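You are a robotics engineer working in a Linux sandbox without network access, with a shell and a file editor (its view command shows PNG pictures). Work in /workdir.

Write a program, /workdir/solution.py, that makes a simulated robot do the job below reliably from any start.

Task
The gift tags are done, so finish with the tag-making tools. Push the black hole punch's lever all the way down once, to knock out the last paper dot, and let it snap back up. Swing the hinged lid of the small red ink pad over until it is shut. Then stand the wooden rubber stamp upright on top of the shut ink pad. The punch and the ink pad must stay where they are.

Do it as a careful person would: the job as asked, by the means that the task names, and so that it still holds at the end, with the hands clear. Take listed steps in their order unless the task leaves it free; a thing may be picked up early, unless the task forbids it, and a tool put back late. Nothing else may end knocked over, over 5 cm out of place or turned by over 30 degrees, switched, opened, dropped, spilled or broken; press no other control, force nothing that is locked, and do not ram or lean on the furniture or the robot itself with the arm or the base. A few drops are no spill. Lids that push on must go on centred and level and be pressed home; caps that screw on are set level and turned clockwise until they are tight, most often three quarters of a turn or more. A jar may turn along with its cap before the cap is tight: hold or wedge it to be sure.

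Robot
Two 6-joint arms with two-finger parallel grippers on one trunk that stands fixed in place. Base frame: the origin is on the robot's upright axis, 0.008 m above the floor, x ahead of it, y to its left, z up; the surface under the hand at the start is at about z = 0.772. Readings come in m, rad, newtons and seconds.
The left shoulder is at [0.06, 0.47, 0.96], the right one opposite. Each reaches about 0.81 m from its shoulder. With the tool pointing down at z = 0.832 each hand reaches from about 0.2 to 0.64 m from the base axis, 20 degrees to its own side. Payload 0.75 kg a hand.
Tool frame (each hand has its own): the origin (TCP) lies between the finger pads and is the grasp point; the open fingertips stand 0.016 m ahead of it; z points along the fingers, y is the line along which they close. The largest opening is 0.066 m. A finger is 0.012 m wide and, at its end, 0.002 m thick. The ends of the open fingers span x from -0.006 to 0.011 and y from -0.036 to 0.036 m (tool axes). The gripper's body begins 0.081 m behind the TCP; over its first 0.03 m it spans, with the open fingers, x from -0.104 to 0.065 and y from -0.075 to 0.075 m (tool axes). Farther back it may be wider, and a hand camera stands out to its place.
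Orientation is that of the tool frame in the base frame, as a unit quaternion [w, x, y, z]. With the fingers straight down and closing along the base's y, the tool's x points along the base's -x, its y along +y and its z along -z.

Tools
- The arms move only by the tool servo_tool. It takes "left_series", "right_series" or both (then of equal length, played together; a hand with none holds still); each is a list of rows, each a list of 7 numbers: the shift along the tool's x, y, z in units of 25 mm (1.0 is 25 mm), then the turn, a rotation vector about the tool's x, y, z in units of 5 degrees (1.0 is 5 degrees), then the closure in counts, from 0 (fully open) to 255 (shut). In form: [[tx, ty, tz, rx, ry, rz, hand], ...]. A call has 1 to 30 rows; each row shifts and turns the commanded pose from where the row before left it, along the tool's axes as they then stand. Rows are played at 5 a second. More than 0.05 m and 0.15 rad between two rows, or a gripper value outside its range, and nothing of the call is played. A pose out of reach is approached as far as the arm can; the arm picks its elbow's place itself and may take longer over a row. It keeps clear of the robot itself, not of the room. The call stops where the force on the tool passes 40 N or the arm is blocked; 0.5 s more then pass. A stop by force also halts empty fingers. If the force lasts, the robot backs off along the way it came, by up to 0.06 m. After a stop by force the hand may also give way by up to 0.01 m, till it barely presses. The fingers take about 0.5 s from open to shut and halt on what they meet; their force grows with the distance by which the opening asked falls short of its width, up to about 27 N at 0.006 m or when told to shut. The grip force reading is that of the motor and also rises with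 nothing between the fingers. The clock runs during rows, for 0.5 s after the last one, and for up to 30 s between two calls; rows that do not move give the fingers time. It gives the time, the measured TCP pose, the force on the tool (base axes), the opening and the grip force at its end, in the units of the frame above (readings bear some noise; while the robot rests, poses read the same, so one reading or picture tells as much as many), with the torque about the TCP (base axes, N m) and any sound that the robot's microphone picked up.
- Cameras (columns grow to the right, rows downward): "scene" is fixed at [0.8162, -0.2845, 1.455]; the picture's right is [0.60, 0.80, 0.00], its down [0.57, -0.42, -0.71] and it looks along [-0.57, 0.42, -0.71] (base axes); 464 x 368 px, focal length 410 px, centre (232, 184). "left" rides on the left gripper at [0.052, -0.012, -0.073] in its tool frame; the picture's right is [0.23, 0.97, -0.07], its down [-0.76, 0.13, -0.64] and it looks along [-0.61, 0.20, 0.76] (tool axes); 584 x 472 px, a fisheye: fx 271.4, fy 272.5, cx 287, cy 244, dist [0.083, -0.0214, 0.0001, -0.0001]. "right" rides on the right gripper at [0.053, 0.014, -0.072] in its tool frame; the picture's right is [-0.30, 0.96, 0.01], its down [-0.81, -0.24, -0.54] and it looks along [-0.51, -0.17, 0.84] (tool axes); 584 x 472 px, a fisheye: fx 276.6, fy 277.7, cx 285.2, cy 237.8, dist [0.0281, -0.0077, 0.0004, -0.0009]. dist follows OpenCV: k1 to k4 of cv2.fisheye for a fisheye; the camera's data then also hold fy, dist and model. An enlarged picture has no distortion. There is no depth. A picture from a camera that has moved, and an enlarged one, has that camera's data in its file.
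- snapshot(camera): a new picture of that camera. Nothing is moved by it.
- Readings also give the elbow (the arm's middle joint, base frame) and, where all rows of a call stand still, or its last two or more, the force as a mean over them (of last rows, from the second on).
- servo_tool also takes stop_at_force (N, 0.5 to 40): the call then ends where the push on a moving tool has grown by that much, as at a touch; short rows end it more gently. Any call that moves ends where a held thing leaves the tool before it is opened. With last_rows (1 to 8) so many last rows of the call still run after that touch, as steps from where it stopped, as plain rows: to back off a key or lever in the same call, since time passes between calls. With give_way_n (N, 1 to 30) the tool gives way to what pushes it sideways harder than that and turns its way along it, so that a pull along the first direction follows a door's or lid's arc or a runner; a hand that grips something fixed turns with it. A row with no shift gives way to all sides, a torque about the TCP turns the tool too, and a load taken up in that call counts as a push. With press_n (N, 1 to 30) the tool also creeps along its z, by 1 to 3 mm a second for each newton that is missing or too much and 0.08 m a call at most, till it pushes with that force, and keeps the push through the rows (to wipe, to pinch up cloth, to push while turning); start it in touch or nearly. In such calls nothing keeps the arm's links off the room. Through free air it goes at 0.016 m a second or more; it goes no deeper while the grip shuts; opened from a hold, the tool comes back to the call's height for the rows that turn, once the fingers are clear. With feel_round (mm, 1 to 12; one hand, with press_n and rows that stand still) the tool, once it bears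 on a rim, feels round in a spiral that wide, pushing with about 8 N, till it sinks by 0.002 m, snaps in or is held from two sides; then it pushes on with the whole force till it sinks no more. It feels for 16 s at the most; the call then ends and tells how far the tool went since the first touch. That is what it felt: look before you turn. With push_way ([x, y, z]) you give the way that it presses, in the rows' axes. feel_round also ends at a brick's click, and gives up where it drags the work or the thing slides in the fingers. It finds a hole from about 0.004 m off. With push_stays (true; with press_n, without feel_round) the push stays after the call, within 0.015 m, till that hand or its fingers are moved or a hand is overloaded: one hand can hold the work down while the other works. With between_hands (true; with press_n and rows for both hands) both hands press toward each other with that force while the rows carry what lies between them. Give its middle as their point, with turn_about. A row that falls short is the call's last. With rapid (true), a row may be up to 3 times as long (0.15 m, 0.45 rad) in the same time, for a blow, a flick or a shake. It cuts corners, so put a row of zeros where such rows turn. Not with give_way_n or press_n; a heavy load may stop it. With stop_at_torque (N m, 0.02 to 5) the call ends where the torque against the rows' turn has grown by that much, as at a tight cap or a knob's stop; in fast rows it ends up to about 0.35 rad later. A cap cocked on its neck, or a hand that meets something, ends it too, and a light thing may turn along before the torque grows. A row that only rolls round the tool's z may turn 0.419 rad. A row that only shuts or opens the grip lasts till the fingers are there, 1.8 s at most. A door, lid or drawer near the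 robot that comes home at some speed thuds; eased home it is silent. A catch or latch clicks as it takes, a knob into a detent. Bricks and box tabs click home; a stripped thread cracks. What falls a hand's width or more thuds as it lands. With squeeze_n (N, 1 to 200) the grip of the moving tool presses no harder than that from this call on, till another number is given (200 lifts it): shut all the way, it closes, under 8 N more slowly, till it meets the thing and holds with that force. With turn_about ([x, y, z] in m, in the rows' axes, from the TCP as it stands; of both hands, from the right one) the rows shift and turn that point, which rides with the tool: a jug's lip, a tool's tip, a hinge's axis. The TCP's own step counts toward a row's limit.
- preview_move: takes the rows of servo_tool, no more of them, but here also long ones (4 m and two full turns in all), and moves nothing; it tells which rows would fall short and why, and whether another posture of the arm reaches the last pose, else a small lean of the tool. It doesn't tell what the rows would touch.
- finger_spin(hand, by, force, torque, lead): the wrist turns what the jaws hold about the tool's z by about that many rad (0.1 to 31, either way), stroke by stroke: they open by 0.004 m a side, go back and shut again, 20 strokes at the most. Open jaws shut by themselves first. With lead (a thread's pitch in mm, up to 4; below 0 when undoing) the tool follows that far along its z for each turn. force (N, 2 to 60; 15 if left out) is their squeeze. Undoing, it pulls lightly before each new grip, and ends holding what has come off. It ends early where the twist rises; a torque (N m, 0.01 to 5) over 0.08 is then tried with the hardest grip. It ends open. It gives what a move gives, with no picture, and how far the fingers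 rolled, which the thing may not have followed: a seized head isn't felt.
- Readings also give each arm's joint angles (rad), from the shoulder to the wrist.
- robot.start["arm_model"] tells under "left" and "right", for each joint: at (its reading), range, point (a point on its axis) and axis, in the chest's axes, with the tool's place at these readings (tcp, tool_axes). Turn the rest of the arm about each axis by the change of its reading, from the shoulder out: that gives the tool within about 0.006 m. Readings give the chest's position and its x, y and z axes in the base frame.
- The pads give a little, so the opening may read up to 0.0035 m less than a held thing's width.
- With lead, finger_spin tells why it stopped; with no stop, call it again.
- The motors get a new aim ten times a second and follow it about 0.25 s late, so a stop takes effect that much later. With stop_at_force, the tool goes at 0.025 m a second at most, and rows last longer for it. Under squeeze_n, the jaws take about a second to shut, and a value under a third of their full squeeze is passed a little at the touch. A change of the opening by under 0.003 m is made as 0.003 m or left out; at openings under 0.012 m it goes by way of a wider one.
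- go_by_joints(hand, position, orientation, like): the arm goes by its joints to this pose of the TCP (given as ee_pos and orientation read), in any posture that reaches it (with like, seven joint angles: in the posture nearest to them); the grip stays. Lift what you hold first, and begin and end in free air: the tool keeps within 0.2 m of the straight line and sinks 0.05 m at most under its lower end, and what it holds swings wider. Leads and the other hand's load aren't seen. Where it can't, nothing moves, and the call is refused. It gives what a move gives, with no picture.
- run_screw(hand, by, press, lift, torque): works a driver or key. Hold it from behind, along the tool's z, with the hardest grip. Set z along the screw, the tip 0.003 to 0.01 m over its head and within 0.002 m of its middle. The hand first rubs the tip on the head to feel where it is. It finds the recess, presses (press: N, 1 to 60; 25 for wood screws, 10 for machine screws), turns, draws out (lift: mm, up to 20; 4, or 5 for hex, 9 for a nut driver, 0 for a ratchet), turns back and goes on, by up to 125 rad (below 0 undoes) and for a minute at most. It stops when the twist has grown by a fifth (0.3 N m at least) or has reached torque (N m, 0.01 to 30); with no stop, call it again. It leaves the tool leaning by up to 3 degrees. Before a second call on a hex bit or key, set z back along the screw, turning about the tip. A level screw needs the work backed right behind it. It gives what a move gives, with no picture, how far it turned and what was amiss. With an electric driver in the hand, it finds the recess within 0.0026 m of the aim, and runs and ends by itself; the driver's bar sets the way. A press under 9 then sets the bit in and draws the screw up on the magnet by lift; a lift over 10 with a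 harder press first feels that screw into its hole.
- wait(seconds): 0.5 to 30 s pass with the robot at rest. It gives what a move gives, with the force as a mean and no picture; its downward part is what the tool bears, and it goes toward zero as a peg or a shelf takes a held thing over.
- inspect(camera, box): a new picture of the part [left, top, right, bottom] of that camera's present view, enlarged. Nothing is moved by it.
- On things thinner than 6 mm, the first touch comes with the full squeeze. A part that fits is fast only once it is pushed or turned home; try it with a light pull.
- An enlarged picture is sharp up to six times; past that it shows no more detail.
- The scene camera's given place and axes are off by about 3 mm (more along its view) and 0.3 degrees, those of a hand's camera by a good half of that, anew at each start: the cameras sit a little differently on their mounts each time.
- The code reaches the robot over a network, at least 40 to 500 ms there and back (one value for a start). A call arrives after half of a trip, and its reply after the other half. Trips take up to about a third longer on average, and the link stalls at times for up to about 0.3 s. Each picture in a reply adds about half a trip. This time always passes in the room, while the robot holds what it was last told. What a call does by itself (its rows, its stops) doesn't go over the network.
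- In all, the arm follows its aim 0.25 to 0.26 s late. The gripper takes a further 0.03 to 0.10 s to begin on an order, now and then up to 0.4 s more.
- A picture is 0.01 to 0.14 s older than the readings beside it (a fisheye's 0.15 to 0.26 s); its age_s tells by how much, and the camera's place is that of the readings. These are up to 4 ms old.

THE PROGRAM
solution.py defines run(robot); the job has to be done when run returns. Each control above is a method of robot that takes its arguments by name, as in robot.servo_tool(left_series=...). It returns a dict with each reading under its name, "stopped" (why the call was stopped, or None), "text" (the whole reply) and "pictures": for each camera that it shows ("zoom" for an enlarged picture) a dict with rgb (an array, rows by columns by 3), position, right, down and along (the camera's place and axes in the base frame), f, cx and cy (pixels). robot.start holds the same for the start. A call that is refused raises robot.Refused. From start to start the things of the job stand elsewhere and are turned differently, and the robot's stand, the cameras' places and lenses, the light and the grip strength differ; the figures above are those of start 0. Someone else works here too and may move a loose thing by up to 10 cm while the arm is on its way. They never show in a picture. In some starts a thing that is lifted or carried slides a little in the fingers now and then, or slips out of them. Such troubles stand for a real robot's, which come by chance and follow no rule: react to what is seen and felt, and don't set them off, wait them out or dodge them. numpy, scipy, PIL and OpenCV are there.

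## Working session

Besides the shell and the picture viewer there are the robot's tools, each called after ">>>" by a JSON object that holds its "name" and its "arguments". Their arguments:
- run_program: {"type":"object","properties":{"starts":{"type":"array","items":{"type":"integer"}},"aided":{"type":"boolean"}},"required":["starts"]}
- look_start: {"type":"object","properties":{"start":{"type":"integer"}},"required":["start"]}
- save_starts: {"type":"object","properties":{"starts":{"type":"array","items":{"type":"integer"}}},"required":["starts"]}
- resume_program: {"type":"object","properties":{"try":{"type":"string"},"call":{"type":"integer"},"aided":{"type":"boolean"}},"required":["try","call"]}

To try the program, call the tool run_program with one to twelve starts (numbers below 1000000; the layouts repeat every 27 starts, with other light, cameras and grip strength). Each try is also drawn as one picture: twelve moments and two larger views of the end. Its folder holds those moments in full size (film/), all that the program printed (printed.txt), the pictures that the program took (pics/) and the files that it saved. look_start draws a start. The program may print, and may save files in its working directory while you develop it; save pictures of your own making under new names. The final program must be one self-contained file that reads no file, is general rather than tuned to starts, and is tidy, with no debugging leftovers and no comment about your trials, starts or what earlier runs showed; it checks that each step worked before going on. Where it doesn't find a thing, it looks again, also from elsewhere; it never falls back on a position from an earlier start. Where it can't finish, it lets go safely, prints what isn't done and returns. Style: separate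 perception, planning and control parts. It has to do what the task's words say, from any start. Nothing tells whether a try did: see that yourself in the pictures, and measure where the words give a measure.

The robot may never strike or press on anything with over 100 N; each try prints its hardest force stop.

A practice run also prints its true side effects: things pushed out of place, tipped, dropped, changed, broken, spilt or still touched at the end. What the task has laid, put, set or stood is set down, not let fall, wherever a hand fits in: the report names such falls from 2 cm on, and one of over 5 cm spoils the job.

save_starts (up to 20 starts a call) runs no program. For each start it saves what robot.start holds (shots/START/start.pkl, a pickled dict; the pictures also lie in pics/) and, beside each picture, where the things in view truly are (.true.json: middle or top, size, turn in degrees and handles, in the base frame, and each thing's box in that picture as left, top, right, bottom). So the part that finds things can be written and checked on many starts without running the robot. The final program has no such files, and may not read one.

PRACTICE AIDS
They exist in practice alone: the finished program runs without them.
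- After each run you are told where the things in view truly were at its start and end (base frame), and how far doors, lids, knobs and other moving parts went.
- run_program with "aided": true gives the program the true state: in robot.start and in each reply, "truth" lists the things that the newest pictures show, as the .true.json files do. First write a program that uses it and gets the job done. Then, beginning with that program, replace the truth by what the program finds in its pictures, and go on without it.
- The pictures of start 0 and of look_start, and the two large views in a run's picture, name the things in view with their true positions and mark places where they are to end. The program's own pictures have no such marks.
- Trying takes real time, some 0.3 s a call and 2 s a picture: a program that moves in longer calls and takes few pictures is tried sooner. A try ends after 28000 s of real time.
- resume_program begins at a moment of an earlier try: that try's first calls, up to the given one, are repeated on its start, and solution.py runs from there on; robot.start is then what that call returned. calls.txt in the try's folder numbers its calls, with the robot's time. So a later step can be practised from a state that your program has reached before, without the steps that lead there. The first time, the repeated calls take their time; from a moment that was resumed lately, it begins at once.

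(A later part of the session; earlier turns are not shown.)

```bash
cd /workdir && wc -l src/*.py && cat src/00_geometry.py src/10_robot.py src/30_plan.py
```

```text
  146 src/00_geometry.py
  125 src/10_robot.py
  241 src/20_views.py
   92 src/22_calib.py
   94 src/24_cues.py
  229 src/26_things.py
  107 src/28_eyes.py
  329 src/30_plan.py
  118 src/50_arm.py
  306 src/55_job.py
 1787 total
"""Press the hole punch, shut the ink pad, and stand the rubber stamp on it.

The scene camera gives a map of the table's grain. Every picture of a hand camera
is matched against that map, which tells where the hand truly is. The things are
found by fitting simple solids to the pictures, moves are planned in joint space
round those solids, and each step is checked by camera before the next one.
"""
import itertools
from dataclasses import dataclass, replace
from functools import cached_property, lru_cache, partial

import cv2
import numpy as np
from scipy.optimize import least_squares
from scipy.spatial import ConvexHull
from scipy.spatial.transform import Rotation

# ======================================================================================
# Geometry
# ======================================================================================

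SIDES = {"left": 1.0, "right": -1.0}
UP = np.array([0.0, 0.0, 1.0])
FINGERS_DOWN = np.diag([-1.0, 1.0, -1.0])


class Trouble(Exception):
    """A step cannot go on the way it was planned."""


def turn(vector):
    """The rotation matrix of a rotation vector."""
    return cv2.Rodrigues(np.array(vector, float))[0]


def turn_vector(matrix):
    return Rotation.from_matrix(matrix).as_rotvec()


def frame(rotation, position):
    pose = np.eye(4)
    pose[:3, :3] = rotation
    pose[:3, 3] = position
    return pose


def inverse(pose):
    return frame(pose[:3, :3].T, -pose[:3, :3].T @ pose[:3, 3])


def carry(pose, points):
    """Points given in the axes of a pose, in the axes that the pose is given in."""
    return np.asarray(points) @ pose[:3, :3].T + pose[:3, 3]


def shifted(pose, shift):
    return frame(pose[:3, :3], pose[:3, 3] + shift)


def nudged(pose, twist):
    """The pose shifted by twist[:3] and turned about its own origin by twist[3:]."""
    return frame(turn(twist[3:]) @ pose[:3, :3], pose[:3, 3] + twist[:3])


def twist_between(first, second):
    return np.r_[second[:3, 3] - first[:3, 3], turn_vector(second[:3, :3] @ first[:3, :3].T)]


def turn_between(first, second):
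    return np.linalg.norm(twist_between(first, second)[3:])


def level(angle):
    """The level unit vector at this angle from the base's x."""
    return np.array([np.cos(angle), np.sin(angle), 0.0])


def bearing(vector):
    return np.arctan2(vector[1], vector[0])


def wrapped(angle, period=2 * np.pi):
    return (angle + period / 2) % period - period / 2


def upright(rotation, own_axis):
    """The rotation tipped just so far that one of its own axes points up."""
    axis = rotation @ own_axis
    across = np.cross(axis, UP)
    return turn(across / (np.linalg.norm(across) + 1e-12) * np.arctan2(np.linalg.norm(across), axis[2])) @ rotation


def tool_axes(heading, lean, roll=0.0):
    """Fingers that point down, tipped by lean towards heading and rolled about their length."""
    return turn(heading * UP) @ turn([0, -lean, 0]) @ FINGERS_DOWN @ turn([0, 0, roll])


def tool_at(axes, own_point, place):
    """The tool pose with these axes that has one of the tool's own points at this place."""
    return frame(axes, place - axes @ own_point)


def block(xs, ys, zs):
    return np.array(list(itertools.product(xs, ys, zs)), float)


def rounded_block(half_width, ys, zs, radius):
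    """A block with rounded upright edges."""
    arc = radius * np.array([[0.0, 1.0], [0.3, 0.3], [1.0, 0.0]])
    return np.vstack([block((x - half_width, half_width - x), (ys[0] + y, ys[1] - y), zs) for x, y in arc])


def lathed(*profile):
    """A round solid from pairs of height and radius."""
    return np.array([radius * level(angle) + height * UP
                     for height, radius in profile for angle in np.arange(16) * np.pi / 8])


def hinged(pivot, angle):
    """The motion that turns by this angle about a line along x through the pivot."""
    rotation = turn([angle, 0, 0])
    return frame(rotation, pivot - rotation @ pivot)


def climb(score, start, steps, halvings):
    """Pattern search for the parameters with the highest score."""
    best, steps = np.array(start, float), np.array(steps, float)
    top = score(best)
    for _ in range(halvings + 1):
        for _ in range(12):
            before = best
            for step in np.diag(steps)[steps > 0]:
                for trial in (best + step, best - step):
                    value = score(trial)
                    if value > top:
                        best, top = trial, value
                        break
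            if best is before:
                break
            value = score(2 * best - before)
            if value > top:
                best, top = 2 * best - before, value
        steps = steps / 2
    return best, top


# ======================================================================================
# The robot's build
# ======================================================================================

MOVING_JOINTS = [0, 1, 3, 4, 5, 6]
FULL_OPENING = 0.066
FINGER_TAPER = 0.097
OPEN, SHUT = 0, 255
SHUT_TIP = block((-0.0013, 0.0088), (-0.002, 0.002), [0.016])
TABLE_GUESS = 0.78
PLATFORM = block((-0.25, 0.18), (-0.62, 0.62), (0.70, 0.835))


def fingertip(sign, opening):
    """The middle of one finger's end, in tool axes."""
    return np.array([0.0037, sign * opening / 2, 0.016])


def finger_solid(sign, opening):
    corners = np.vstack([block((-0.0013, 0.0088), (0.0, 0.0015), [0.016]),
                         block((-0.014, 0.018), (0.0035, 0.020), [-0.020]),
                         block((-0.027, 0.028), (0.007, 0.029), [-0.052]),
                         block((-0.022, 0.022), (0.008, 0.030), [-0.081])])
    return (corners + [0, opening / 2, 0]) * [1, sign, 1]


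def hand_solids(opening):
    """Convex parts of a hand in tool axes: fingers, rail, motor, housing, camera, wrist."""
    return [finger_solid(1, opening), finger_solid(-1, opening),
            block((-0.022, 0.030), (-0.076, 0.076), (-0.108, -0.081)),
            block((-0.060, 0.022), (-0.028, 0.028), (-0.142, -0.106)),
            block((-0.106, -0.056), (-0.024, 0.024), (-0.142, -0.093)),
            block((0.020, 0.072), (-0.030, 0.030), (-0.095, -0.064)),
            block((-0.030, 0.030), (-0.030, 0.030), (-0.225, -0.142))]


def edge_points(corners, spacing):
    """Points along the edges of a convex solid."""
    hull = ConvexHull(corners)
    pairs = {tuple(sorted(pair)) for face in hull.simplices
             for pair in itertools.combinations(face, 2)}
    lines = [np.linspace(corners[a], corners[b],
                         int(np.linalg.norm(corners[a] - corners[b]) / spacing) + 2)[1:-1]
             for a, b in pairs]
    return np.vstack([corners[hull.vertices]] + lines)


class Linkage:
    """The kinematics of one arm, as its motors read them."""

    REACH, LEAST_BEND = 0.592, 0.45

    def __init__(self, start, side):
        model = start["arm_model"][side]
        chest = frame(np.array(start["chest axes"]).T, start["chest position"])
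        self.zero = np.array(model["at"])[MOVING_JOINTS]
        self.limits = np.array(model["range"])[MOVING_JOINTS]
        self.points = carry(chest, np.array(model["point"])[MOVING_JOINTS])
        axes = np.array(model["axis"])[MOVING_JOINTS] @ chest[:3, :3].T
        self.axes = axes / np.linalg.norm(axes, axis=1, keepdims=True)
        tool = chest @ frame(np.array(model["tool_axes"]).T, model["tcp"])
        self.tool = frame(turn(turn_vector(tool[:3, :3])), tool[:3, 3])
        self.sign = SIDES[side]
        self.shoulder = self.points[1]
        self.wrist_length = np.linalg.norm(self.tool[:3, 3] - self.points[4])

    def chain(self, joints):
        """The tool's pose, and a point and the direction of each joint's axis."""
        moved, points, axes = np.eye(4), np.empty((6, 3)), np.empty((6, 3))
        for i, angle in enumerate(joints - self.zero):
            points[i], axes[i] = carry(moved, self.points[i]), moved[:3, :3] @ self.axes[i]
            rotation = turn(self.axes[i] * angle)
            moved = moved @ frame(rotation, self.points[i] - rotation @ self.points[i])
        return moved @ self.tool, points, axes

    def pose(self, joints):
        return self.chain(joints)[0]

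    def pose_and_jacobian(self, joints):
        pose, points, axes = self.chain(joints)
        return pose, np.vstack([np.cross(axes, pose[:3, 3] - points).T, axes.T])

    def gravity(self, joints):
        """Roughly the torque of the arm's own weight at each joint, in N m."""
        pose, points, axes = self.chain(joints)
        middles = np.vstack([(points[:5] + points[1:]) / 2, carry(pose, [-0.01, 0, -0.09])])
        weights = -9.81 * np.array([0.0, 0.8, 0.32, 0.41, 0.12, 0.7])
        levers = [weights[i:] @ (middles[i:] - points[i]) for i in range(6)]
        return np.sum(np.cross(levers, UP) * axes, axis=1)

    def stretch(self, pose):
        """How far the wrist is from the shoulder when the tool has this pose."""
        return np.linalg.norm(pose[:3, 3] - self.wrist_length * pose[:3, 2] - self.shoulder)

    def rough_posture(self, pose):
        """An elbow-up posture from which the exact one for a pose can be sought."""
        heading = bearing(pose[:3, 3] - self.wrist_length * pose[:3, 2] - self.shoulder)
        joints = np.array([-self.sign * heading, 0.5, 1.4, 0.0, 1.1, 0.0])
        rolled = self.pose(joints)[:3, :3].T @ pose[:3, :3]
        joints[5] = -self.sign * np.arctan2(rolled[1, 0] - rolled[0, 1], rolled[0, 0] + rolled[1, 1])
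        return joints

    def solve(self, pose, near=None):
        """The joint angles for a pose, or None where the arm cannot take it with ease."""
        if self.stretch(pose) > self.REACH:
            return None
        joints = self.rough_posture(pose) if near is None else np.array(near)
        for _ in range(25):
            now, jacobian = self.pose_and_jacobian(joints)
            error = twist_between(now, pose)
            if np.abs(error).max() < 2e-5:
                inside = np.all(joints > self.limits[:, 0] + 0.07) and np.all(joints < self.limits[:, 1] - 0.07)
                return joints if inside and joints[4] > 0.12 else None
            step = jacobian.T @ np.linalg.solve(jacobian @ jacobian.T + 1e-5 * np.eye(6), error)
            joints = joints + step * min(1.0, 0.5 / np.abs(step).max())
        return None

    def solids(self, joints, opening, pose):
        """Convex parts that cover the whole arm, with its hand at this pose."""
        points = self.chain(joints)[1]
        girth = block(*[(-0.04, 0.04)] * 3)
        links = [np.vstack([points[a] + girth, points[b] + girth]) for a, b in ((1, 2), (2, 4))]
        return links + [carry(pose, solid) for solid in hand_solids(opening)]


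# ======================================================================================
# Planning
# ======================================================================================

@lru_cache(maxsize=8)
def hand_points(opening):
    """Points on the hand in tool axes, and which of them belong to the fingers."""
    points = np.vstack([edge_points(solid, 0.012) for solid in hand_solids(opening)])
    return points, points[:, 2] > -0.06


@lru_cache(maxsize=2)
def finger_end(sign):
    """Points on the end of one open finger, in tool axes."""
    return edge_points(finger_solid(sign, FULL_OPENING)[:8], 0.002)


class Room:
    """What a hand has to keep clear of: the table, the robot's stand, the clutter at
    the table's back, and the given solids."""

    def __init__(self, height, solids=()):
        self.height = height
        fixed = [PLATFORM, block((0.70, 1.2), (-1, 1), (0, 1.6))]
        self.bodies = [(solid.min(axis=0), solid.max(axis=0), np.unique(ConvexHull(solid).equations.round(5), axis=0))
                       for solid in [*fixed, *solids]]

    def gap(self, points):
        """The least distance of these points from the solids, up to 0.04 m."""
        least = 0.04
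        for low, high, faces in self.bodies:
            near = points[np.all((points > low - least) & (points < high + least), axis=1)]
            if len(near):
                least = min(least, (near @ faces[:, :3].T + faces[:, 3]).max(axis=1).min())
        return least

    def hand_gap(self, pose, opening):
        """The same for a hand, of which only the fingers may come down to the table."""
        own, fingers = hand_points(round(opening, 3))
        points = carry(pose, own)
        return min(self.gap(points), points[~fingers, 2].min() - self.height)


def route(start, goal, pose_of, room, opening):
    """Postures that lead from one posture to another, rising or drawing back from what is in the way."""
    def gap(joints):
        pose = pose_of(joints)
        return min(room.hand_gap(pose, opening), pose[2, 3] - room.height - 0.045)

    def free(first, second):
        count = int(np.abs(second - first).max() / 0.03) + 2
        return all(gap(joints) >= enough for joints in np.linspace(first, second, count))

    detours = [np.zeros(6)] + [size * np.array([0, -1, bend, 0, 0, 0]) for size in (0.12, 0.25, 0.45) for bend in (0.5, 1.4)]
    for slack in (0.9, 0.5):
        least = min(0.035, gap(start), gap(goal))
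        enough = min(slack * least, least - 0.002)
        outs, ins = ([step for step in detours if free(end, end + step)] for end in (start, goal))
        for out, back in sorted(itertools.product(outs, ins), key=lambda pair: np.abs(pair).sum()):
            if free(start + out, goal + back):
                return [start + out] * bool(out.any()) + [goal + back] * bool(back.any()) + [goal]
    raise Trouble("there is no free way for the arm")


def rest_posture(linkage, scene_picture):
    """A posture drawn back from the table that hides little of it from the scene camera."""
    work = block(np.linspace(0.30, 0.62, 17), np.linspace(-0.32, 0.32, 33), [TABLE_GUESS])

    def left_in_view(joints):
        view = View(scene_picture)
        view.hide(linkage.solids(joints, FULL_OPENING, linkage.pose(joints)))
        return sample(view.shown, view.project(work)[None]).sum()

    places = [(0.25, 0.30), (0.29, 0.39), (0.30, 0.47), (0.18, 0.27)]
    postures = [linkage.solve(frame(tool_axes(0, 0.1), [x, y * linkage.sign, 1.04])) for x, y in places]
    return max((joints for joints in postures if joints is not None), key=left_in_view)


def viewpoints(linkage, round_number):
    """Postures from which a hand's camera overlooks its half of the table; others each round."""
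    shift = [0.025 * (round_number % 3), -0.04 * (round_number % 2), 0.01 * (round_number % 4)]
    spots = [((0.34, 0.10, 0.99), 0.0, 0.2), ((0.49, 0.13, 0.95), -0.7, 0.35), ((0.52, 0.25, 0.97), -1.3, 0.15),
             ((0.41, 0.26, 0.98), -0.2, 0.1)]
    poses = [frame(tool_axes(heading * linkage.sign, lean), np.add(place, shift) * [1, linkage.sign, 1])
             for place, heading, lean in spots]
    return [joints for joints in map(linkage.solve, poses) if joints is not None]


@dataclass
class Move:
    """One way to do a step: `path` gives the tool's poses for the thing as it lies."""

    arm: object
    path: object
    merit: float


def reachable(linkage, poses):
    joints = None
    for pose in poses:
        before, joints = joints, linkage.solve(pose, joints)
        if joints is None or joints[4] < 0.25 or (before is not None and np.abs(joints - before).max() > 1.2):
            return False
    return True


def ranked(moves, thing, rooms, opening):
    """The moves that are in reach and have room, the best first; tight and far ones lose merit.
    `rooms` holds one room for the whole path, or one for each of its poses."""
    waiting, rated = sorted(moves, key=lambda move: move.merit), []
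    while waiting or rated:
        if rated and (not waiting or rated[-1].merit >= waiting[-1].merit):
            move = rated.pop()
            if reachable(move.arm.linkage, move.path(thing)):
                yield move
            continue
        move = waiting.pop()
        poses, gap = move.path(thing), 0.02
        stretch = max(map(move.arm.linkage.stretch, poses))
        for pose, room in zip(poses, itertools.cycle(rooms)):
            gap = min(gap, room.hand_gap(pose, opening)) if gap > 0.004 and stretch < Linkage.REACH else 0.0
        if gap > 0.004:
            strain = 3 * (1 - gap / 0.02) ** 2 + (max(stretch - 0.535, 0) / 0.04) ** 2
            rated.append(replace(move, merit=move.merit - strain))
            rated.sort(key=lambda move: move.merit)


def press_path(axes, punch):
    """Shut fingers: high over the lever's handle, just over it, and with the lever down."""
    top, bottom = punch.handle(0.0), punch.handle(punch.FULL_SWING)
    bottom[:2] += 0.3 * (top - bottom)[:2]
    return [tool_at(axes, fingertip(1, 0.0), place) for place in (top + 0.06 * UP, top + 0.008 * UP, bottom)]


def press_moves(arms, punch):
    for arm, lean, roll in itertools.product(arms, np.arange(6) * 0.12, (0.0, 0.7, -0.7)):
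        axes = tool_axes(bearing(punch.place - arm.linkage.shoulder), lean, roll)
        yield Move(arm, partial(press_path, axes), -2 * lean - 0.1 * abs(roll))


LID_STATIONS = np.radians([15, 30, 45, 62, 80, 95, 109, 121, 136, 151, 166, 177])
BESIDE, DOWN, UNDER, FREED, TIPPED, HOME = 2, 3, 4, 7, 11, 16


def lid_swing_at(station):
    return LID_STATIONS[station - UNDER - 1]


def lid_path(edge, inward, skew, lean, finger, pad):
    """One open finger, leaning like a ramp. It comes from above to BESIDE the lid's edge, goes
    DOWN and UNDER it, and round the hinge till the lid is FREED, TIPPED over and HOME."""
    axes = pad.pose[:3, :3] @ tool_axes(inward + skew, lean, -finger * np.pi / 2)

    def pose(depth, swing, height=None):
        """The fingertip so deep behind the lid; without a height, the finger touches the lid's back."""
        lid = pad.pose @ hinged(pad.PIVOT, swing)
        tool = tool_at(axes, fingertip(finger, FULL_OPENING), carry(lid, edge + depth * level(inward)))
        if height is None:
            x, y, z = carry(inverse(lid) @ tool, finger_end(finger)).T
            height = pad.LID_GAP - z[(np.abs(x) < pad.LID_SIDE) & (y < pad.LID_END)].max(initial=0.0)
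        return shifted(tool, height * lid[:3, 2])

    below = 0.0025 - 0.01 * np.sin(pad.swing)
    bite = (pad.LID_GAP - 0.0025) * np.tan(lean + FINGER_TAPER) + 0.0035
    poses = [shifted(pose(-0.008, pad.swing, below), lift * UP) for lift in (0.07, 0.035, 0.008, 0.0)]
    poses.append(pose(bite, pad.swing, below))
    poses += [pose(np.interp(swing, [0.15, 0.85], [bite, 0.013]), swing) for swing in np.maximum(LID_STATIONS, pad.swing)]
    return poses + [shifted(poses[-1], 0.07 * UP)]


def lid_moves(arm, pad):
    edges = [([x, pad.LID_END, 0], -np.pi / 2, -4 * abs(x)) for x in (0.0, 0.022, -0.022)]
    edges += [([side * pad.LID_SIDE, y, 0], (1 + side) * np.pi / 2, 70 * (y - 0.08))
              for side in (1, -1) for y in (0.074, 0.069, 0.063)]
    ways = itertools.product(edges, np.radians([0, 15, -15, 30, -30, 45, -45]), np.radians([58, 51, 44, 36]), (1, -1))
    for (edge, inward, merit), skew, lean, finger in ways:
        yield Move(arm, partial(lid_path, np.array(edge), inward, skew, lean, finger), merit + 4 * (lean - 1.0) - skew ** 2)


def hold_path(heading, lean, roll, pad):
    """Shut fingers: from above onto the pad near its hinge; then over to its front, onto that, and away."""
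    axes = pad.pose[:3, :3] @ tool_axes(heading, lean, roll)
    heights = SHUT_TIP @ axes[2]
    tip = SHUT_TIP[heights < heights.min() + 0.001].mean(axis=0)
    rear, front = (tool_at(axes, tip, pad.point([x, y, pad.FELT[:, 2].max()]))
                   for x, y in ((0.0, 0.015), (-0.02 * np.cos(heading), -0.013)))
    if not pad.caught:
        rear = front
    away = 0.02 * UP - 0.05 * axes[:, 2]
    return [shifted(rear, away), shifted(rear, 0.008 * UP), rear, shifted(front, 0.008 * UP), front, shifted(front, away - 0.01 * UP)]


def hold_moves(arm, pad):
    ahead = bearing((pad.place - arm.linkage.shoulder) @ pad.pose[:3, :3])
    ways = itertools.product(np.radians(np.arange(-80, 81, 20)), np.radians([20, 32, 42, 52]), np.arange(-3, 5) * np.pi / 4)
    for skew, lean, roll in ways:
        yield Move(arm, partial(hold_path, ahead + skew, lean, roll), -1.5 * (lean - 0.35) - 0.2 * skew ** 2 - 0.1 * abs(roll))


def lid_merit(lift, hold, release):
    """The later the holding hand can let go, the better."""
    return lift.merit + (hold.merit + 1.5 * (release - TIPPED - 1) if hold else 0.0)


def swept_lid(pad, first, last):
    swings = np.maximum(np.linspace(first, last, 5), pad.swing)
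    return [np.vstack([replace(pad, swing=swing).solids()[-1] for swing in swings])]


def swept_hand(poses, opening=FULL_OPENING):
    return [np.vstack([carry(pose, solid) for pose in poses]) for solid in hand_solids(opening)]


def pick_path(grip, stamp):
    """Open fingers: drawn back from the knob, and round it. The grip is given in the stamp's axes."""
    pose = stamp.pose @ grip
    return [shifted(pose, 0.02 * UP - 0.045 * pose[:3, 2]), pose]


def pick_moves(arms, stamp):
    grasp_point = np.array([0.002, 0.0, 0.005 if stamp.tilt > 0.5 else 0.0])
    ways = itertools.product(np.radians(np.arange(0, 360, 15)), np.radians([5, 20, 35, 48, 60, 72, 84]), (0.0, np.pi))
    for heading, lean, roll in ways:
        grip = tool_at(tool_axes(heading, lean, roll), grasp_point, stamp.size * stamp.KNOB)
        if abs((stamp.pose @ grip)[2, 1]) < 0.15:
            yield from (Move(arm, partial(pick_path, grip), -lean - 0.1 * roll) for arm in arms)


def carry_path(hand, goal, stamp):
    """The hand with the stamp in it: lifted a little, across, down at the goal, and away."""
    down = goal @ inverse(stamp.pose) @ hand
    height = max(down[2, 3] + 0.014, hand[2, 3] + 0.02)
    lifted, over = (shifted(pose, (height - pose[2, 3]) * UP) for pose in (hand, down))
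    across = [nudged(lifted, share * twist_between(lifted, over)) for share in np.linspace(0, 1, 8)]
    return across + [down, shifted(down, 0.02 * UP - 0.045 * down[:3, 2])]


def goals_on(pad):
    """Ways for the stamp to stand on the shut pad; lengthwise is best."""
    return [(frame(pad.pose[:3, :3] @ turn(yaw * UP), pad.point(pad.TOP)), -3 * np.sin(yaw) ** 2)
            for yaw in np.radians(np.arange(0, 360, 15))]


class Planner:
    """Chooses the moves for the things as they lie. Each plan is a tuple that begins
    with its first move, or None where there is no way."""

    def __init__(self, arms, things, table):
        self.arms, self.table = arms, table
        self.punch, self.pad, self.stamp = things[Punch], things[Pad], things[Stamp]

    def room(self, things, solids=()):
        return Room(self.table.height, [*solids, *(solid for thing in things for solid in thing.solids())])

    def press(self):
        moves = ranked(press_moves(self.arms, self.punch), self.punch, [self.room([self.pad, self.stamp])], 0.0)
        return next(zip(moves), None)

    def lid(self, mind_stamp=True):
        """The move that swings the lid, the move with which the other hand holds the pad, and the
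        place in the first one's path at which that hand lets go. A tipped lid needs no holding."""
        pad, others = self.pad, [self.punch] + [self.stamp] * mind_stamp

        def clear_of(holds, things, early, late):
            return ranked(holds, pad, [self.room(things, early)] * 3 + [self.room(things, late)] * 3, 0.0)

        best, top = None, -np.inf
        for lifter, holder in (self.arms, self.arms[::-1]):
            lifts = list(itertools.islice(ranked(lid_moves(lifter, pad), pad, [self.room(others)], FULL_OPENING), 40))
            if lifts and pad.swing > lid_swing_at(TIPPED):
                best, top = max((best, top), ((lifts[0], None, UNDER), lifts[0].merit), key=lambda pair: pair[1])
                continue
            for release in (TIPPED + 1, TIPPED) if lifts else ():
                holds = list(clear_of(hold_moves(holder, pad), others, swept_lid(pad, 0.0, 0.9),
                                      swept_lid(pad, 0.8, lid_swing_at(release) + 0.07)))
                for lift in lifts:
                    if not holds or lid_merit(lift, holds[0], release) < top + 0.3:
                        break
                    poses = lift.path(pad)
                    hold = next(clear_of(holds, [], swept_hand(poses[:FREED + 1]), swept_hand(poses[FREED:release + 1])), None)
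                    if hold and lid_merit(lift, hold, release) > top:
                        best, top = (lift, hold, release), lid_merit(lift, hold, release)
        return best

    def carry_stamp(self, stamp, goals):
        """The move that picks the stamp up, and the best of the (pose, merit) goals to which it can be taken."""
        room = self.room([self.punch, self.pad])
        body = np.vstack([edge_points(stamp.PARTS[0], 0.008), stamp.KNOB])
        best, top = None, -np.inf
        for pick in ranked(pick_moves(self.arms, stamp), stamp, [room], FULL_OPENING):
            if pick.merit < top + 0.1:
                break
            hand = pick.path(stamp)[-1]
            moves = [Move(pick.arm, partial(carry_path, hand, goal), pick.merit + merit - 0.1 * turn_between(stamp.pose, goal))
                     for goal, merit in goals]
            for move in ranked([move for move in moves if move.merit > top], stamp, [room], FULL_OPENING):
                carried = [pose @ inverse(hand) @ stamp.pose for pose in move.path(stamp)]
                if move.merit > top and min(room.gap(carry(pose, body)) for pose in carried[1:-2]) > 0.003:
                    best, top = (pick, carried[-2]), move.merit
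                    break
        return best

    def stamp_to_pad(self):
        return self.carry_stamp(self.stamp, goals_on(self.pad)) or self.stamp_to_free_spot()

    def stamp_to_free_spot(self, taken=()):
        """The stamp set down clear of the taken solids, where a new grip can bring it to the pad."""
        room, girth = self.room([self.punch, self.pad], taken), lathed((0.01, 0.0), (0.01, 0.035), (0.04, 0.01), (0.075, 0.015))
        spots = [spot for spot in self.table.bare_spots() if spot[0] < 0.5 and room.gap(spot + girth) > 0.03]
        spots.sort(key=lambda spot: np.linalg.norm(spot - self.stamp.place) + 1.5 * abs(spot[1]))
        ways = self.stamp.ways_to_lie(self.table.height)[1:3 if self.stamp.tilt > 0.5 else 2]
        for spot, way, yaw in itertools.product(spots[:6:2], ways, np.arange(8) * np.pi / 4):
            there = way.changed([*(spot - way.point(way.MIDDLE))[:2], 0, 0, 0, yaw, 0, 0])
            plan = self.carry_stamp(self.stamp, [(there.pose, 0.0)])
            if plan and self.carry_stamp(there, goals_on(self.pad)):
                return plan
        return None

    def stamp_aside(self):
        """The stamp put out of the way, if it cramps the hands at the lid."""
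        cramped = self.lid()
        if cramped and lid_merit(*cramped) > -5.2:
            return None
        free = self.lid(mind_stamp=False)
        if not free or (cramped and lid_merit(*free) < lid_merit(*cramped) + 2.0):
            return None
        return self.stamp_to_free_spot([solid for move in free[:2] if move for solid in swept_hand(move.path(self.pad))])
```

```bash
cd /workdir && cat src/50_arm.py src/55_job.py
```

```text
# ======================================================================================
# Control
# ======================================================================================

INCHING, CREEPING, CAREFUL, BRISK = 0.004, 0.02, 0.05, 0.12


class Stopped(Trouble):
    """The robot has ended a move early."""


class Arm:
    """Drives one arm along joint paths, making up for its joints' sag and friction."""

    COMPLIANCE = np.array([0.005, 0.0036, 0.0014, 0.010, 0.007, 0.02])
    FRICTION = np.array([0.003, 0.003, 0.003, 0.002, 0.0035, 0.002])
    FRICTION_UNDER_LOAD = np.array([0.0, 0.0024, 0.001, 0.0, 0.0, 0.0])

    def __init__(self, robot, side):
        self.robot, self.side = robot, side
        self.linkage = Linkage(robot.start, side)
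        self.grip = OPEN
        self.way = np.zeros(6)
        self.extra_lead = np.zeros((2, 6))
        self.take(robot.start)
        self.forget_aim()

    def forget_aim(self):
        self.goal, self.aim, self.aim_known, self.push = self.joints, self.joints, False, 0.0

    def take(self, reply):
        """Keep this arm's readings from a reply."""
        w, x, y, z = reply[f"{self.side}_orientation"]
        self.read_pose = frame(Rotation.from_quat([x, y, z, w]).as_matrix(), reply[f"{self.side}_ee_pos"])
        joints = np.array(reply[f"{self.side}_joint angles"])[MOVING_JOINTS]
        pose, jacobian = self.linkage.pose_and_jacobian(joints)
        self.joints = joints + np.linalg.lstsq(jacobian, twist_between(pose, self.read_pose), rcond=0.005)[0]
        self.opening = reply[f"{self.side}_grip_width"]
        self.force = np.array(reply.get(f"{self.side}_mean force", reply[f"{self.side}_force"]))
        self.reply = reply

    def lead(self, joints, way, push):
        """How far each motor's aim has to lie from its joint to keep it moving this way
        while the fingers push down with so many newtons."""
        weight = self.linkage.gravity(joints)
        friction = self.FRICTION + self.FRICTION_UNDER_LOAD * np.abs(weight)
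        load = weight + push * self.linkage.pose_and_jacobian(joints)[1][2]
        return way * friction - self.COMPLIANCE * load + np.where(way > 0, *self.extra_lead)

    def jump(self, joints):
        """Go through free air by the robot's own joint move, which also settles the aim."""
        aim = joints + self.lead(joints, np.zeros(6), 0.0)
        pose = self.linkage.pose(aim)
        x, y, z, w = Rotation.from_matrix(pose[:3, :3]).as_quat().tolist()
        self.take(self.robot.go_by_joints(hand=self.side, position=pose[:3, 3].tolist(), orientation=[w, x, y, z],
                                          like=np.insert(aim, 2, 0.0).tolist()))
        self.goal, self.aim, self.aim_known = joints, aim, True
        if self.reply["stopped"]:
            self.forget_aim()

    def play(self, aims, **options):
        """Send motor aims, one to a row."""
        for first in range(0, len(aims), 30):
            batch = aims[first:first + 30]
            poses = [self.linkage.pose(aim) for aim in [self.aim] + batch]
            steps = [inverse(a) @ b for a, b in zip(poses, poses[1:])]
            rows = [(step[:3, 3] / 0.025).tolist() + (np.degrees(turn_vector(step[:3, :3])) / 5).tolist() + [self.grip]
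                    for step in steps]
            self.take(self.robot.servo_tool(**{f"{self.side}_series": rows}, **options))
            if self.reply["stopped"] or "out of reach" in self.reply["text"]:
                self.forget_aim()
                raise Stopped(f"the {self.side} arm was stopped: {self.reply['stopped'] or 'out of reach'}")
            self.aim = batch[-1]

    def follow(self, path, pace, push=0.0):
        """Move through these postures at a pace in metres a second and ease to a halt,
        while the downward push changes evenly to the given one."""
        stations = [(self.goal, self.way)]
        for goal in path:
            twist = twist_between(self.linkage.pose(self.goal), self.linkage.pose(goal))
            step = goal - self.goal
            length = max(np.linalg.norm(twist[:3]), 0.3 * np.linalg.norm(twist[3:]), 0.2 * np.abs(step).max())
            count = int((length + 0.001 * abs(push - self.push) / len(path)) / (0.2 * pace)) + 1
            self.way = np.where(np.abs(step) > 0.001, np.sign(step), self.way)
            stations += [(joints, self.way) for joints in np.linspace(self.goal, goal, count + 1)[1:]]
            self.goal = goal
        pushes, self.push = np.linspace(self.push, push, len(stations)), push
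        aims = [joints + self.lead(joints, way, push) for (joints, way), push in zip(stations, pushes)]
        self.play(aims[1:-1] + [aims[-1] + share * (aims[-2] - aims[-1]) for share in (0.4, 0.1, 0.0, 0.0)])

    def settle(self, tolerance):
        """Creep up to the goal in free air, learning what lead the joints lack."""
        for _ in range(4):
            if np.linalg.norm(self.shortfall()) < tolerance:
                return
            lacking = np.clip(self.goal - self.joints, -0.01, 0.01)
            self.extra_lead = np.clip(self.extra_lead + 0.6 * lacking * [self.way > 0, self.way <= 0], -0.02, 0.02)
            self.way = np.where(np.abs(lacking) > 0.001, np.sign(lacking), self.way)
            self.follow([self.goal], CREEPING)

    def shortfall(self):
        """From where the tool is to where it should be."""
        return self.linkage.pose(self.goal)[:3, 3] - self.read_pose[:3, 3]

    def ease(self):
        """Stop pushing."""
        if self.push:
            self.follow([self.goal], CAREFUL)

    def holds_knob(self):
        return self.grip == SHUT and 0.012 < self.opening < Stamp.KNOB_WIDTH + 0.005

    def set_grip(self, closure):
        if closure != self.grip:
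            self.grip = closure
            self.play([self.aim] * 3)


class Job:
    """The three steps, each planned from fresh pictures and checked when it is done."""

    def __init__(self, robot):
        self.arms = [Arm(robot, side) for side in SIDES]
        self.rests = {arm: rest_posture(arm.linkage, robot.start["pictures"]["scene"]) for arm in self.arms}
        self.eyes = Eyes(robot, self.arms)
        self.refusal = robot.Refused
        self.things, self.tours, self.pressed = {}, itertools.count(), False

    # ---- Moving about ----

    def other(self, arm):
        return self.arms[1 - self.arms.index(arm)]

    def goal_pose(self, arm):
        return self.eyes.calibration.true_pose(arm.linkage, arm.goal)

    def solids(self, without=None):
        return [solid for kind, thing in self.things.items() if kind is not without for solid in thing.solids()]

    def travel(self, arm, joints):
        """Take the arm to a posture, round the things and the other arm. While a thing is not found, it may be anywhere."""
        if np.abs(joints - arm.goal).max() < 0.01:
            return
        if not arm.aim_known:
            arm.jump(arm.joints)
        unknown = [block((0.24, 0.7), (-0.5, 0.5), (0.7, TABLE_GUESS + 0.11))] if len(self.things) < 3 else []
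        room = Room(self.eyes.table.height if self.eyes.table else TABLE_GUESS,
                    unknown + self.solids() + self.eyes.arm_solids(self.other(arm)))
        arm.follow(route(arm.goal, joints, partial(self.eyes.calibration.true_pose, arm.linkage), room, arm.opening), BRISK)

    def travel_to(self, arm, pose):
        self.travel(arm, self.eyes.calibration.joints_for(arm.linkage, pose, arm.linkage.solve(pose)))

    def glide(self, arm, poses, pace, within=None, push=0.0):
        """Take the hand through these true poses in straight lines; with `within`, precisely to the last."""
        last, path = self.goal_pose(arm), [arm.goal]
        for pose in poses:
            twist = twist_between(last, pose)
            count = int(max(np.linalg.norm(twist[:3]) / 0.02, np.linalg.norm(twist[3:]) / 0.1)) + 1
            for share in np.linspace(0, 1, count + 1)[1:]:
                path.append(self.eyes.calibration.joints_for(arm.linkage, nudged(last, share * twist), path[-1]))
            last = pose
        arm.follow(path[1:], pace, push)
        if within:
            arm.settle(within)

    def feel_down(self, arm, step, count):
        """Lower the hand in small steps till it no longer follows. Tells whether it met something."""
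        for _ in range(count):
            before = arm.read_pose[2, 3]
            self.glide(arm, [shifted(self.goal_pose(arm), -step * UP)], CREEPING)
            if abs(before - arm.read_pose[2, 3]) < 0.4 * step and arm.shortfall()[2] < -0.001:
                return True
        return False

    def back_off(self, arm):
        """Take a hand that is down among the things back along its fingers."""
        arm.ease()
        pose = self.goal_pose(arm)
        if self.eyes.table and pose[2, 3] < self.eyes.table.height + 0.1:
            self.glide(arm, [shifted(pose, -0.015 * pose[:3, 2]), shifted(pose, 0.03 * UP - 0.04 * pose[:3, 2])], CAREFUL)

    def withdraw(self):
        for arm in sorted(self.arms, key=lambda arm: -arm.read_pose[2, 3]):
            self.travel(arm, self.rests[arm])
            arm.set_grip(OPEN)

    def let_go(self):
        """Set down what is held, and take both hands off the things."""
        for arm in self.arms:
            if arm.holds_knob():
                self.feel_down(arm, 0.004, 25)
                arm.set_grip(OPEN)
        for arm in sorted(self.arms, key=lambda arm: arm.push):
            self.back_off(arm)
        self.withdraw()

    # ---- Looking ----

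    def tour(self):
        """The scene camera's overview, and each hand camera's shots from a few new viewpoints."""
        self.withdraw()
        shots, round_number = [], next(self.tours)
        for arm in self.arms:
            for joints in viewpoints(arm.linkage, round_number):
                self.travel(arm, joints)
                shots.append(self.eyes.shoot(arm))
            self.travel(arm, self.rests[arm])
        return self.eyes.overview(), shots

    def survey(self):
        """Look the whole table over and find all three things."""
        evidence = self.eyes.take_in(*self.tour())
        for kind in (Punch, Pad, Stamp):
            thing = find(self.things.get(kind) or kind(frame(np.eye(3), [0.45, 0.0, self.eyes.table.height])), evidence)
            if thing is None or gone(thing, evidence[:1]):
                raise Trouble(f"the {kind.NAME} is nowhere to be seen")
            self.things[kind] = thing
        self.things[Punch], self.things[Pad] = with_size(self.things[Punch], evidence), with_swing(self.things[Pad], evidence)

    def look_again(self, arm, kind):
        """Measure one thing from close by, and see whether the others are where they were."""
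        close = self.eyes.look(arm, self.things[kind].place)
        wide = close[:1] + self.eyes.look_round([thing.place for thing in self.things.values()])
        for each, thing in self.things.items():
            if each is kind or doubtful(thing, wide):
                found = (find(thing, close) if each is kind else None) or find(thing, wide)
                if found and np.linalg.norm(found.place - thing.place) < 0.13:
                    self.things[each] = found
                elif each is kind or gone(thing, wide):
                    raise Trouble(f"the {each.NAME} is no longer where it was")

    def planner(self):
        return Planner(self.arms, self.things, self.eyes.table)

    def approach(self, kind, plan):
        """Make a plan and take its first move's arm to where that begins; plan anew for as
        long as things turn out to have been moved meanwhile."""
        for _ in range(5):
            before, planned = dict(self.things), plan(self.planner())
            if not planned:
                raise Trouble(f"the hands cannot get at the {kind.NAME}")
            arm = planned[0].arm
            self.travel(self.other(arm), self.rests[self.other(arm)])
            self.travel_to(arm, planned[0].path(self.things[kind])[0])
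            self.look_again(arm, kind)
            if all(self.things[each].distance_from(thing) < 0.012 for each, thing in before.items()):
                return planned
        raise Trouble("the things do not stay put")

    # ---- The steps ----

    def press_punch(self):
        if not self.pressed:
            move, = self.approach(Punch, Planner.press)
            self.press_lever(move.arm, *move.path(self.things[Punch]))
            evidence = self.eyes.look(move.arm, self.things[Punch].place)
        else:
            evidence = self.eyes.take_in(*self.tour())
        if with_swing(self.things[Punch], evidence).swing > 0.6 * Punch.FULL_SWING:
            raise Trouble("the lever has not come back up")

    def press_lever(self, arm, over, near, bottom):
        """Push harder and harder till the lever yields no more, then let it spring back."""
        arm.set_grip(SHUT)
        self.glide(arm, [near], CAREFUL, within=0.002)
        self.glide(arm, [bottom], CREEPING, push=8.0)
        heights = [np.inf] * 3 + [arm.read_pose[2, 3]]
        try:
            while arm.push < 25 or heights[-4] - heights[-1] > 0.0007 or not self.pressed:
                if arm.push > 45 or (np.linalg.norm(arm.force) > 35 and heights[-3] - heights[-1] < 0.001):
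                    break
                arm.follow([arm.goal], CREEPING, push=arm.push + 3.0)
                heights.append(arm.read_pose[2, 3])
                self.pressed = arm.shortfall()[2] > -0.005
        except Stopped:
            pass
        self.glide(arm, [near, over], BRISK)
        arm.set_grip(OPEN)
        if not self.pressed:
            raise Trouble("the lever did not go all the way down")

    def shut_lid(self):
        if not self.things[Pad].shut:
            if self.planner().stamp_aside():
                self.move_stamp(*self.approach(Stamp, Planner.stamp_aside))
            self.swing_lid(*self.approach(Pad, Planner.lid))
            self.things[Pad] = replace(self.things[Pad], swing=Pad.FULL_SWING)
            evidence = self.eyes.take_in(*self.tour())
            pad = with_swing(self.things[Pad], evidence)
            if gone(pad, evidence):
                raise Trouble("the ink pad has shifted")
            self.things[Pad] = pad
            if not pad.shut:
                raise Trouble("the lid is still open")
        self.things[Pad] = replace(self.things[Pad], swing=Pad.FULL_SWING)

    def swing_lid(self, lift, hold, release):
        """The lid's hinge is stiffer than the light pad can stand up to, so the other hand holds
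        the pad: hard and near the hinge at first, then at its front, out of the lid's way."""
        pad, arm = self.things[Pad], lift.arm
        if hold:
            over, near_rear, rear, near_front, front, away = hold.path(pad)
            self.hold_pad(hold.arm, over, near_rear, rear, 28.0 if pad.caught else 10.0)
        self.glide(arm, lift.path(pad)[:BESIDE + 1], CAREFUL, within=0.0012)
        self.things[Pad] = pad = fit(pad, self.eyes.look(arm, pad.place), SLIDING / 2)
        poses = lift.path(pad)
        self.glide(arm, [poses[DOWN]], CREEPING, within=0.001)
        if hold:
            self.free_lid(arm, hold.arm, poses)
            hold.arm.ease()
            self.glide(hold.arm, [near_rear, near_front, front], CREEPING)
            hold.arm.follow([hold.arm.goal], CREEPING, push=10.0)
            self.glide(arm, poses[FREED:release + 1], CREEPING)
            hold.arm.ease()
            self.glide(hold.arm, [near_front, away], CAREFUL)
            self.things[Pad] = replace(pad, swing=lid_swing_at(release))
            self.travel(hold.arm, self.rests[hold.arm])
            hold.arm.set_grip(OPEN)
        self.glide(arm, poses[release:HOME + 1], INCHING)
        self.feel_down(arm, 0.0015, 5)
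        self.glide(arm, poses[-1:], CAREFUL)

    def free_lid(self, arm, holder, poses):
        """Get under the lid and lift it out of its catch, as hard as the held pad allows."""
        resting = holder.read_pose[2, 3]
        self.glide(arm, poses[UNDER:FREED + 1], CREEPING)
        while arm.shortfall()[2] > 0.008:
            holder.take(arm.reply)
            if arm.push < -11 or holder.read_pose[2, 3] > resting + 0.004:
                self.glide(arm, poses[FREED:BESIDE:-1], CREEPING)
                raise Trouble("the lid does not come out of its catch")
            arm.follow([arm.goal], CREEPING, push=arm.push - 2.0)
        arm.ease()
        self.things[Pad] = pad = replace(self.things[Pad], swing=max(self.things[Pad].swing, lid_swing_at(FREED)))
        seen = with_swing(pad, self.eyes.look(arm, pad.place))
        if seen.caught or seen.distance_from(pad) > 0.008:
            raise Trouble("the lid has not followed the finger")

    def hold_pad(self, arm, over, near, on, push):
        arm.set_grip(SHUT)
        self.travel_to(arm, over)
        self.eyes.fix(*self.eyes.shoot(arm))
        self.glide(arm, [near], CAREFUL, within=0.0015)
        self.glide(arm, [on], CREEPING)
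        arm.follow([arm.goal], CREEPING, push=min(push, 19.0))
        while arm.push < push and np.linalg.norm(arm.force) < 30:
            arm.follow([arm.goal], CREEPING, push=arm.push + 3.0)

    def stamp_stands(self):
        stamp, pad = self.things[Stamp], self.things[Pad]
        x, y, z = carry(inverse(pad.pose), stamp.place) - pad.TOP
        return stamp.tilt < 0.15 and abs(x) < 0.014 and abs(y) < 0.011 and abs(z) < 0.007

    def stand_stamp(self):
        for _ in range(4):
            if self.stamp_stands():
                self.withdraw()
                if gone(self.things[Stamp], self.eyes.look_round([self.things[Stamp].place])):
                    break
                return
            pick, goal = self.approach(Stamp, Planner.stamp_to_pad)
            self.move_stamp(pick, goal)
        raise Trouble("the stamp does not stand on the ink pad")

    def move_stamp(self, pick, goal):
        stamp, arm = self.things[Stamp], pick.arm
        self.glide(arm, pick.path(stamp), CAREFUL, within=0.0015)
        arm.set_grip(SHUT)
        if not arm.holds_knob():
            arm.set_grip(OPEN)
            raise Trouble("the fingers have missed the stamp's knob")
        hand = self.eyes.hand_pose(arm)
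        held = inverse(hand) @ stamp.pose
        self.things[Stamp] = replace(stamp, pose=goal)
        self.glide(arm, carry_path(hand, goal, stamp)[:-2], CAREFUL)
        evidence = self.eyes.look(arm, goal[:3, 3])
        hand = self.eyes.hand_pose(arm)
        stamp = in_hand(replace(stamp, pose=hand @ held), hand, evidence)
        if not arm.holds_knob() or gone(stamp, evidence):
            raise Trouble("the stamp has slipped out of the fingers")
        goal = frame(upright(stamp.pose[:3, :3], goal[2, :3]), goal[:3, 3])
        down = carry_path(hand, goal, stamp)[-2]
        self.glide(arm, [shifted(down, 0.008 * UP)], CREEPING, within=0.002)
        self.glide(arm, [shifted(down, 0.001 * UP)], CREEPING)
        if not self.feel_down(arm, 0.0025, 8):
            raise Trouble("the stamp has met nothing to stand on")
        arm.set_grip(OPEN)
        self.glide(arm, carry_path(hand, goal, stamp)[-1:], CAREFUL)
        evidence = self.eyes.look(arm, goal[:3, 3])
        self.things[Stamp] = best_of([replace(stamp, pose=goal)], evidence, SLIDING)
        if gone(self.things[Stamp], evidence):
            raise Trouble("the stamp has not stayed where it was put")


def persevere(job, step):
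    """Try a step a few times, with the hands clear and a new look round in between.
    Gives the last trouble, or None once the step has worked."""
    trouble = None
    for _ in range(6):
        try:
            if trouble and step != job.survey:
                job.survey()
            step()
            return None
        except (Trouble, job.refusal) as error:
            trouble = error
            print(f"Trouble: {error}.")
        try:
            job.let_go()
        except (Trouble, job.refusal) as error:
            print(f"Trouble in letting go: {error}.")
    return trouble


def run(robot):
    job = Job(robot)
    steps = [("finding the things", job.survey), ("pressing the hole punch", job.press_punch),
             ("shutting the ink pad", job.shut_lid), ("standing the stamp on the ink pad", job.stand_stamp)]
    for number, (_, step) in enumerate(steps):
        if persevere(job, step):
            print("Not done: " + "; ".join(name for name, _ in steps[number:]) + ".")
            return
    print("Done: the punch was pressed once, and the stamp stands on the shut ink pad.")
```

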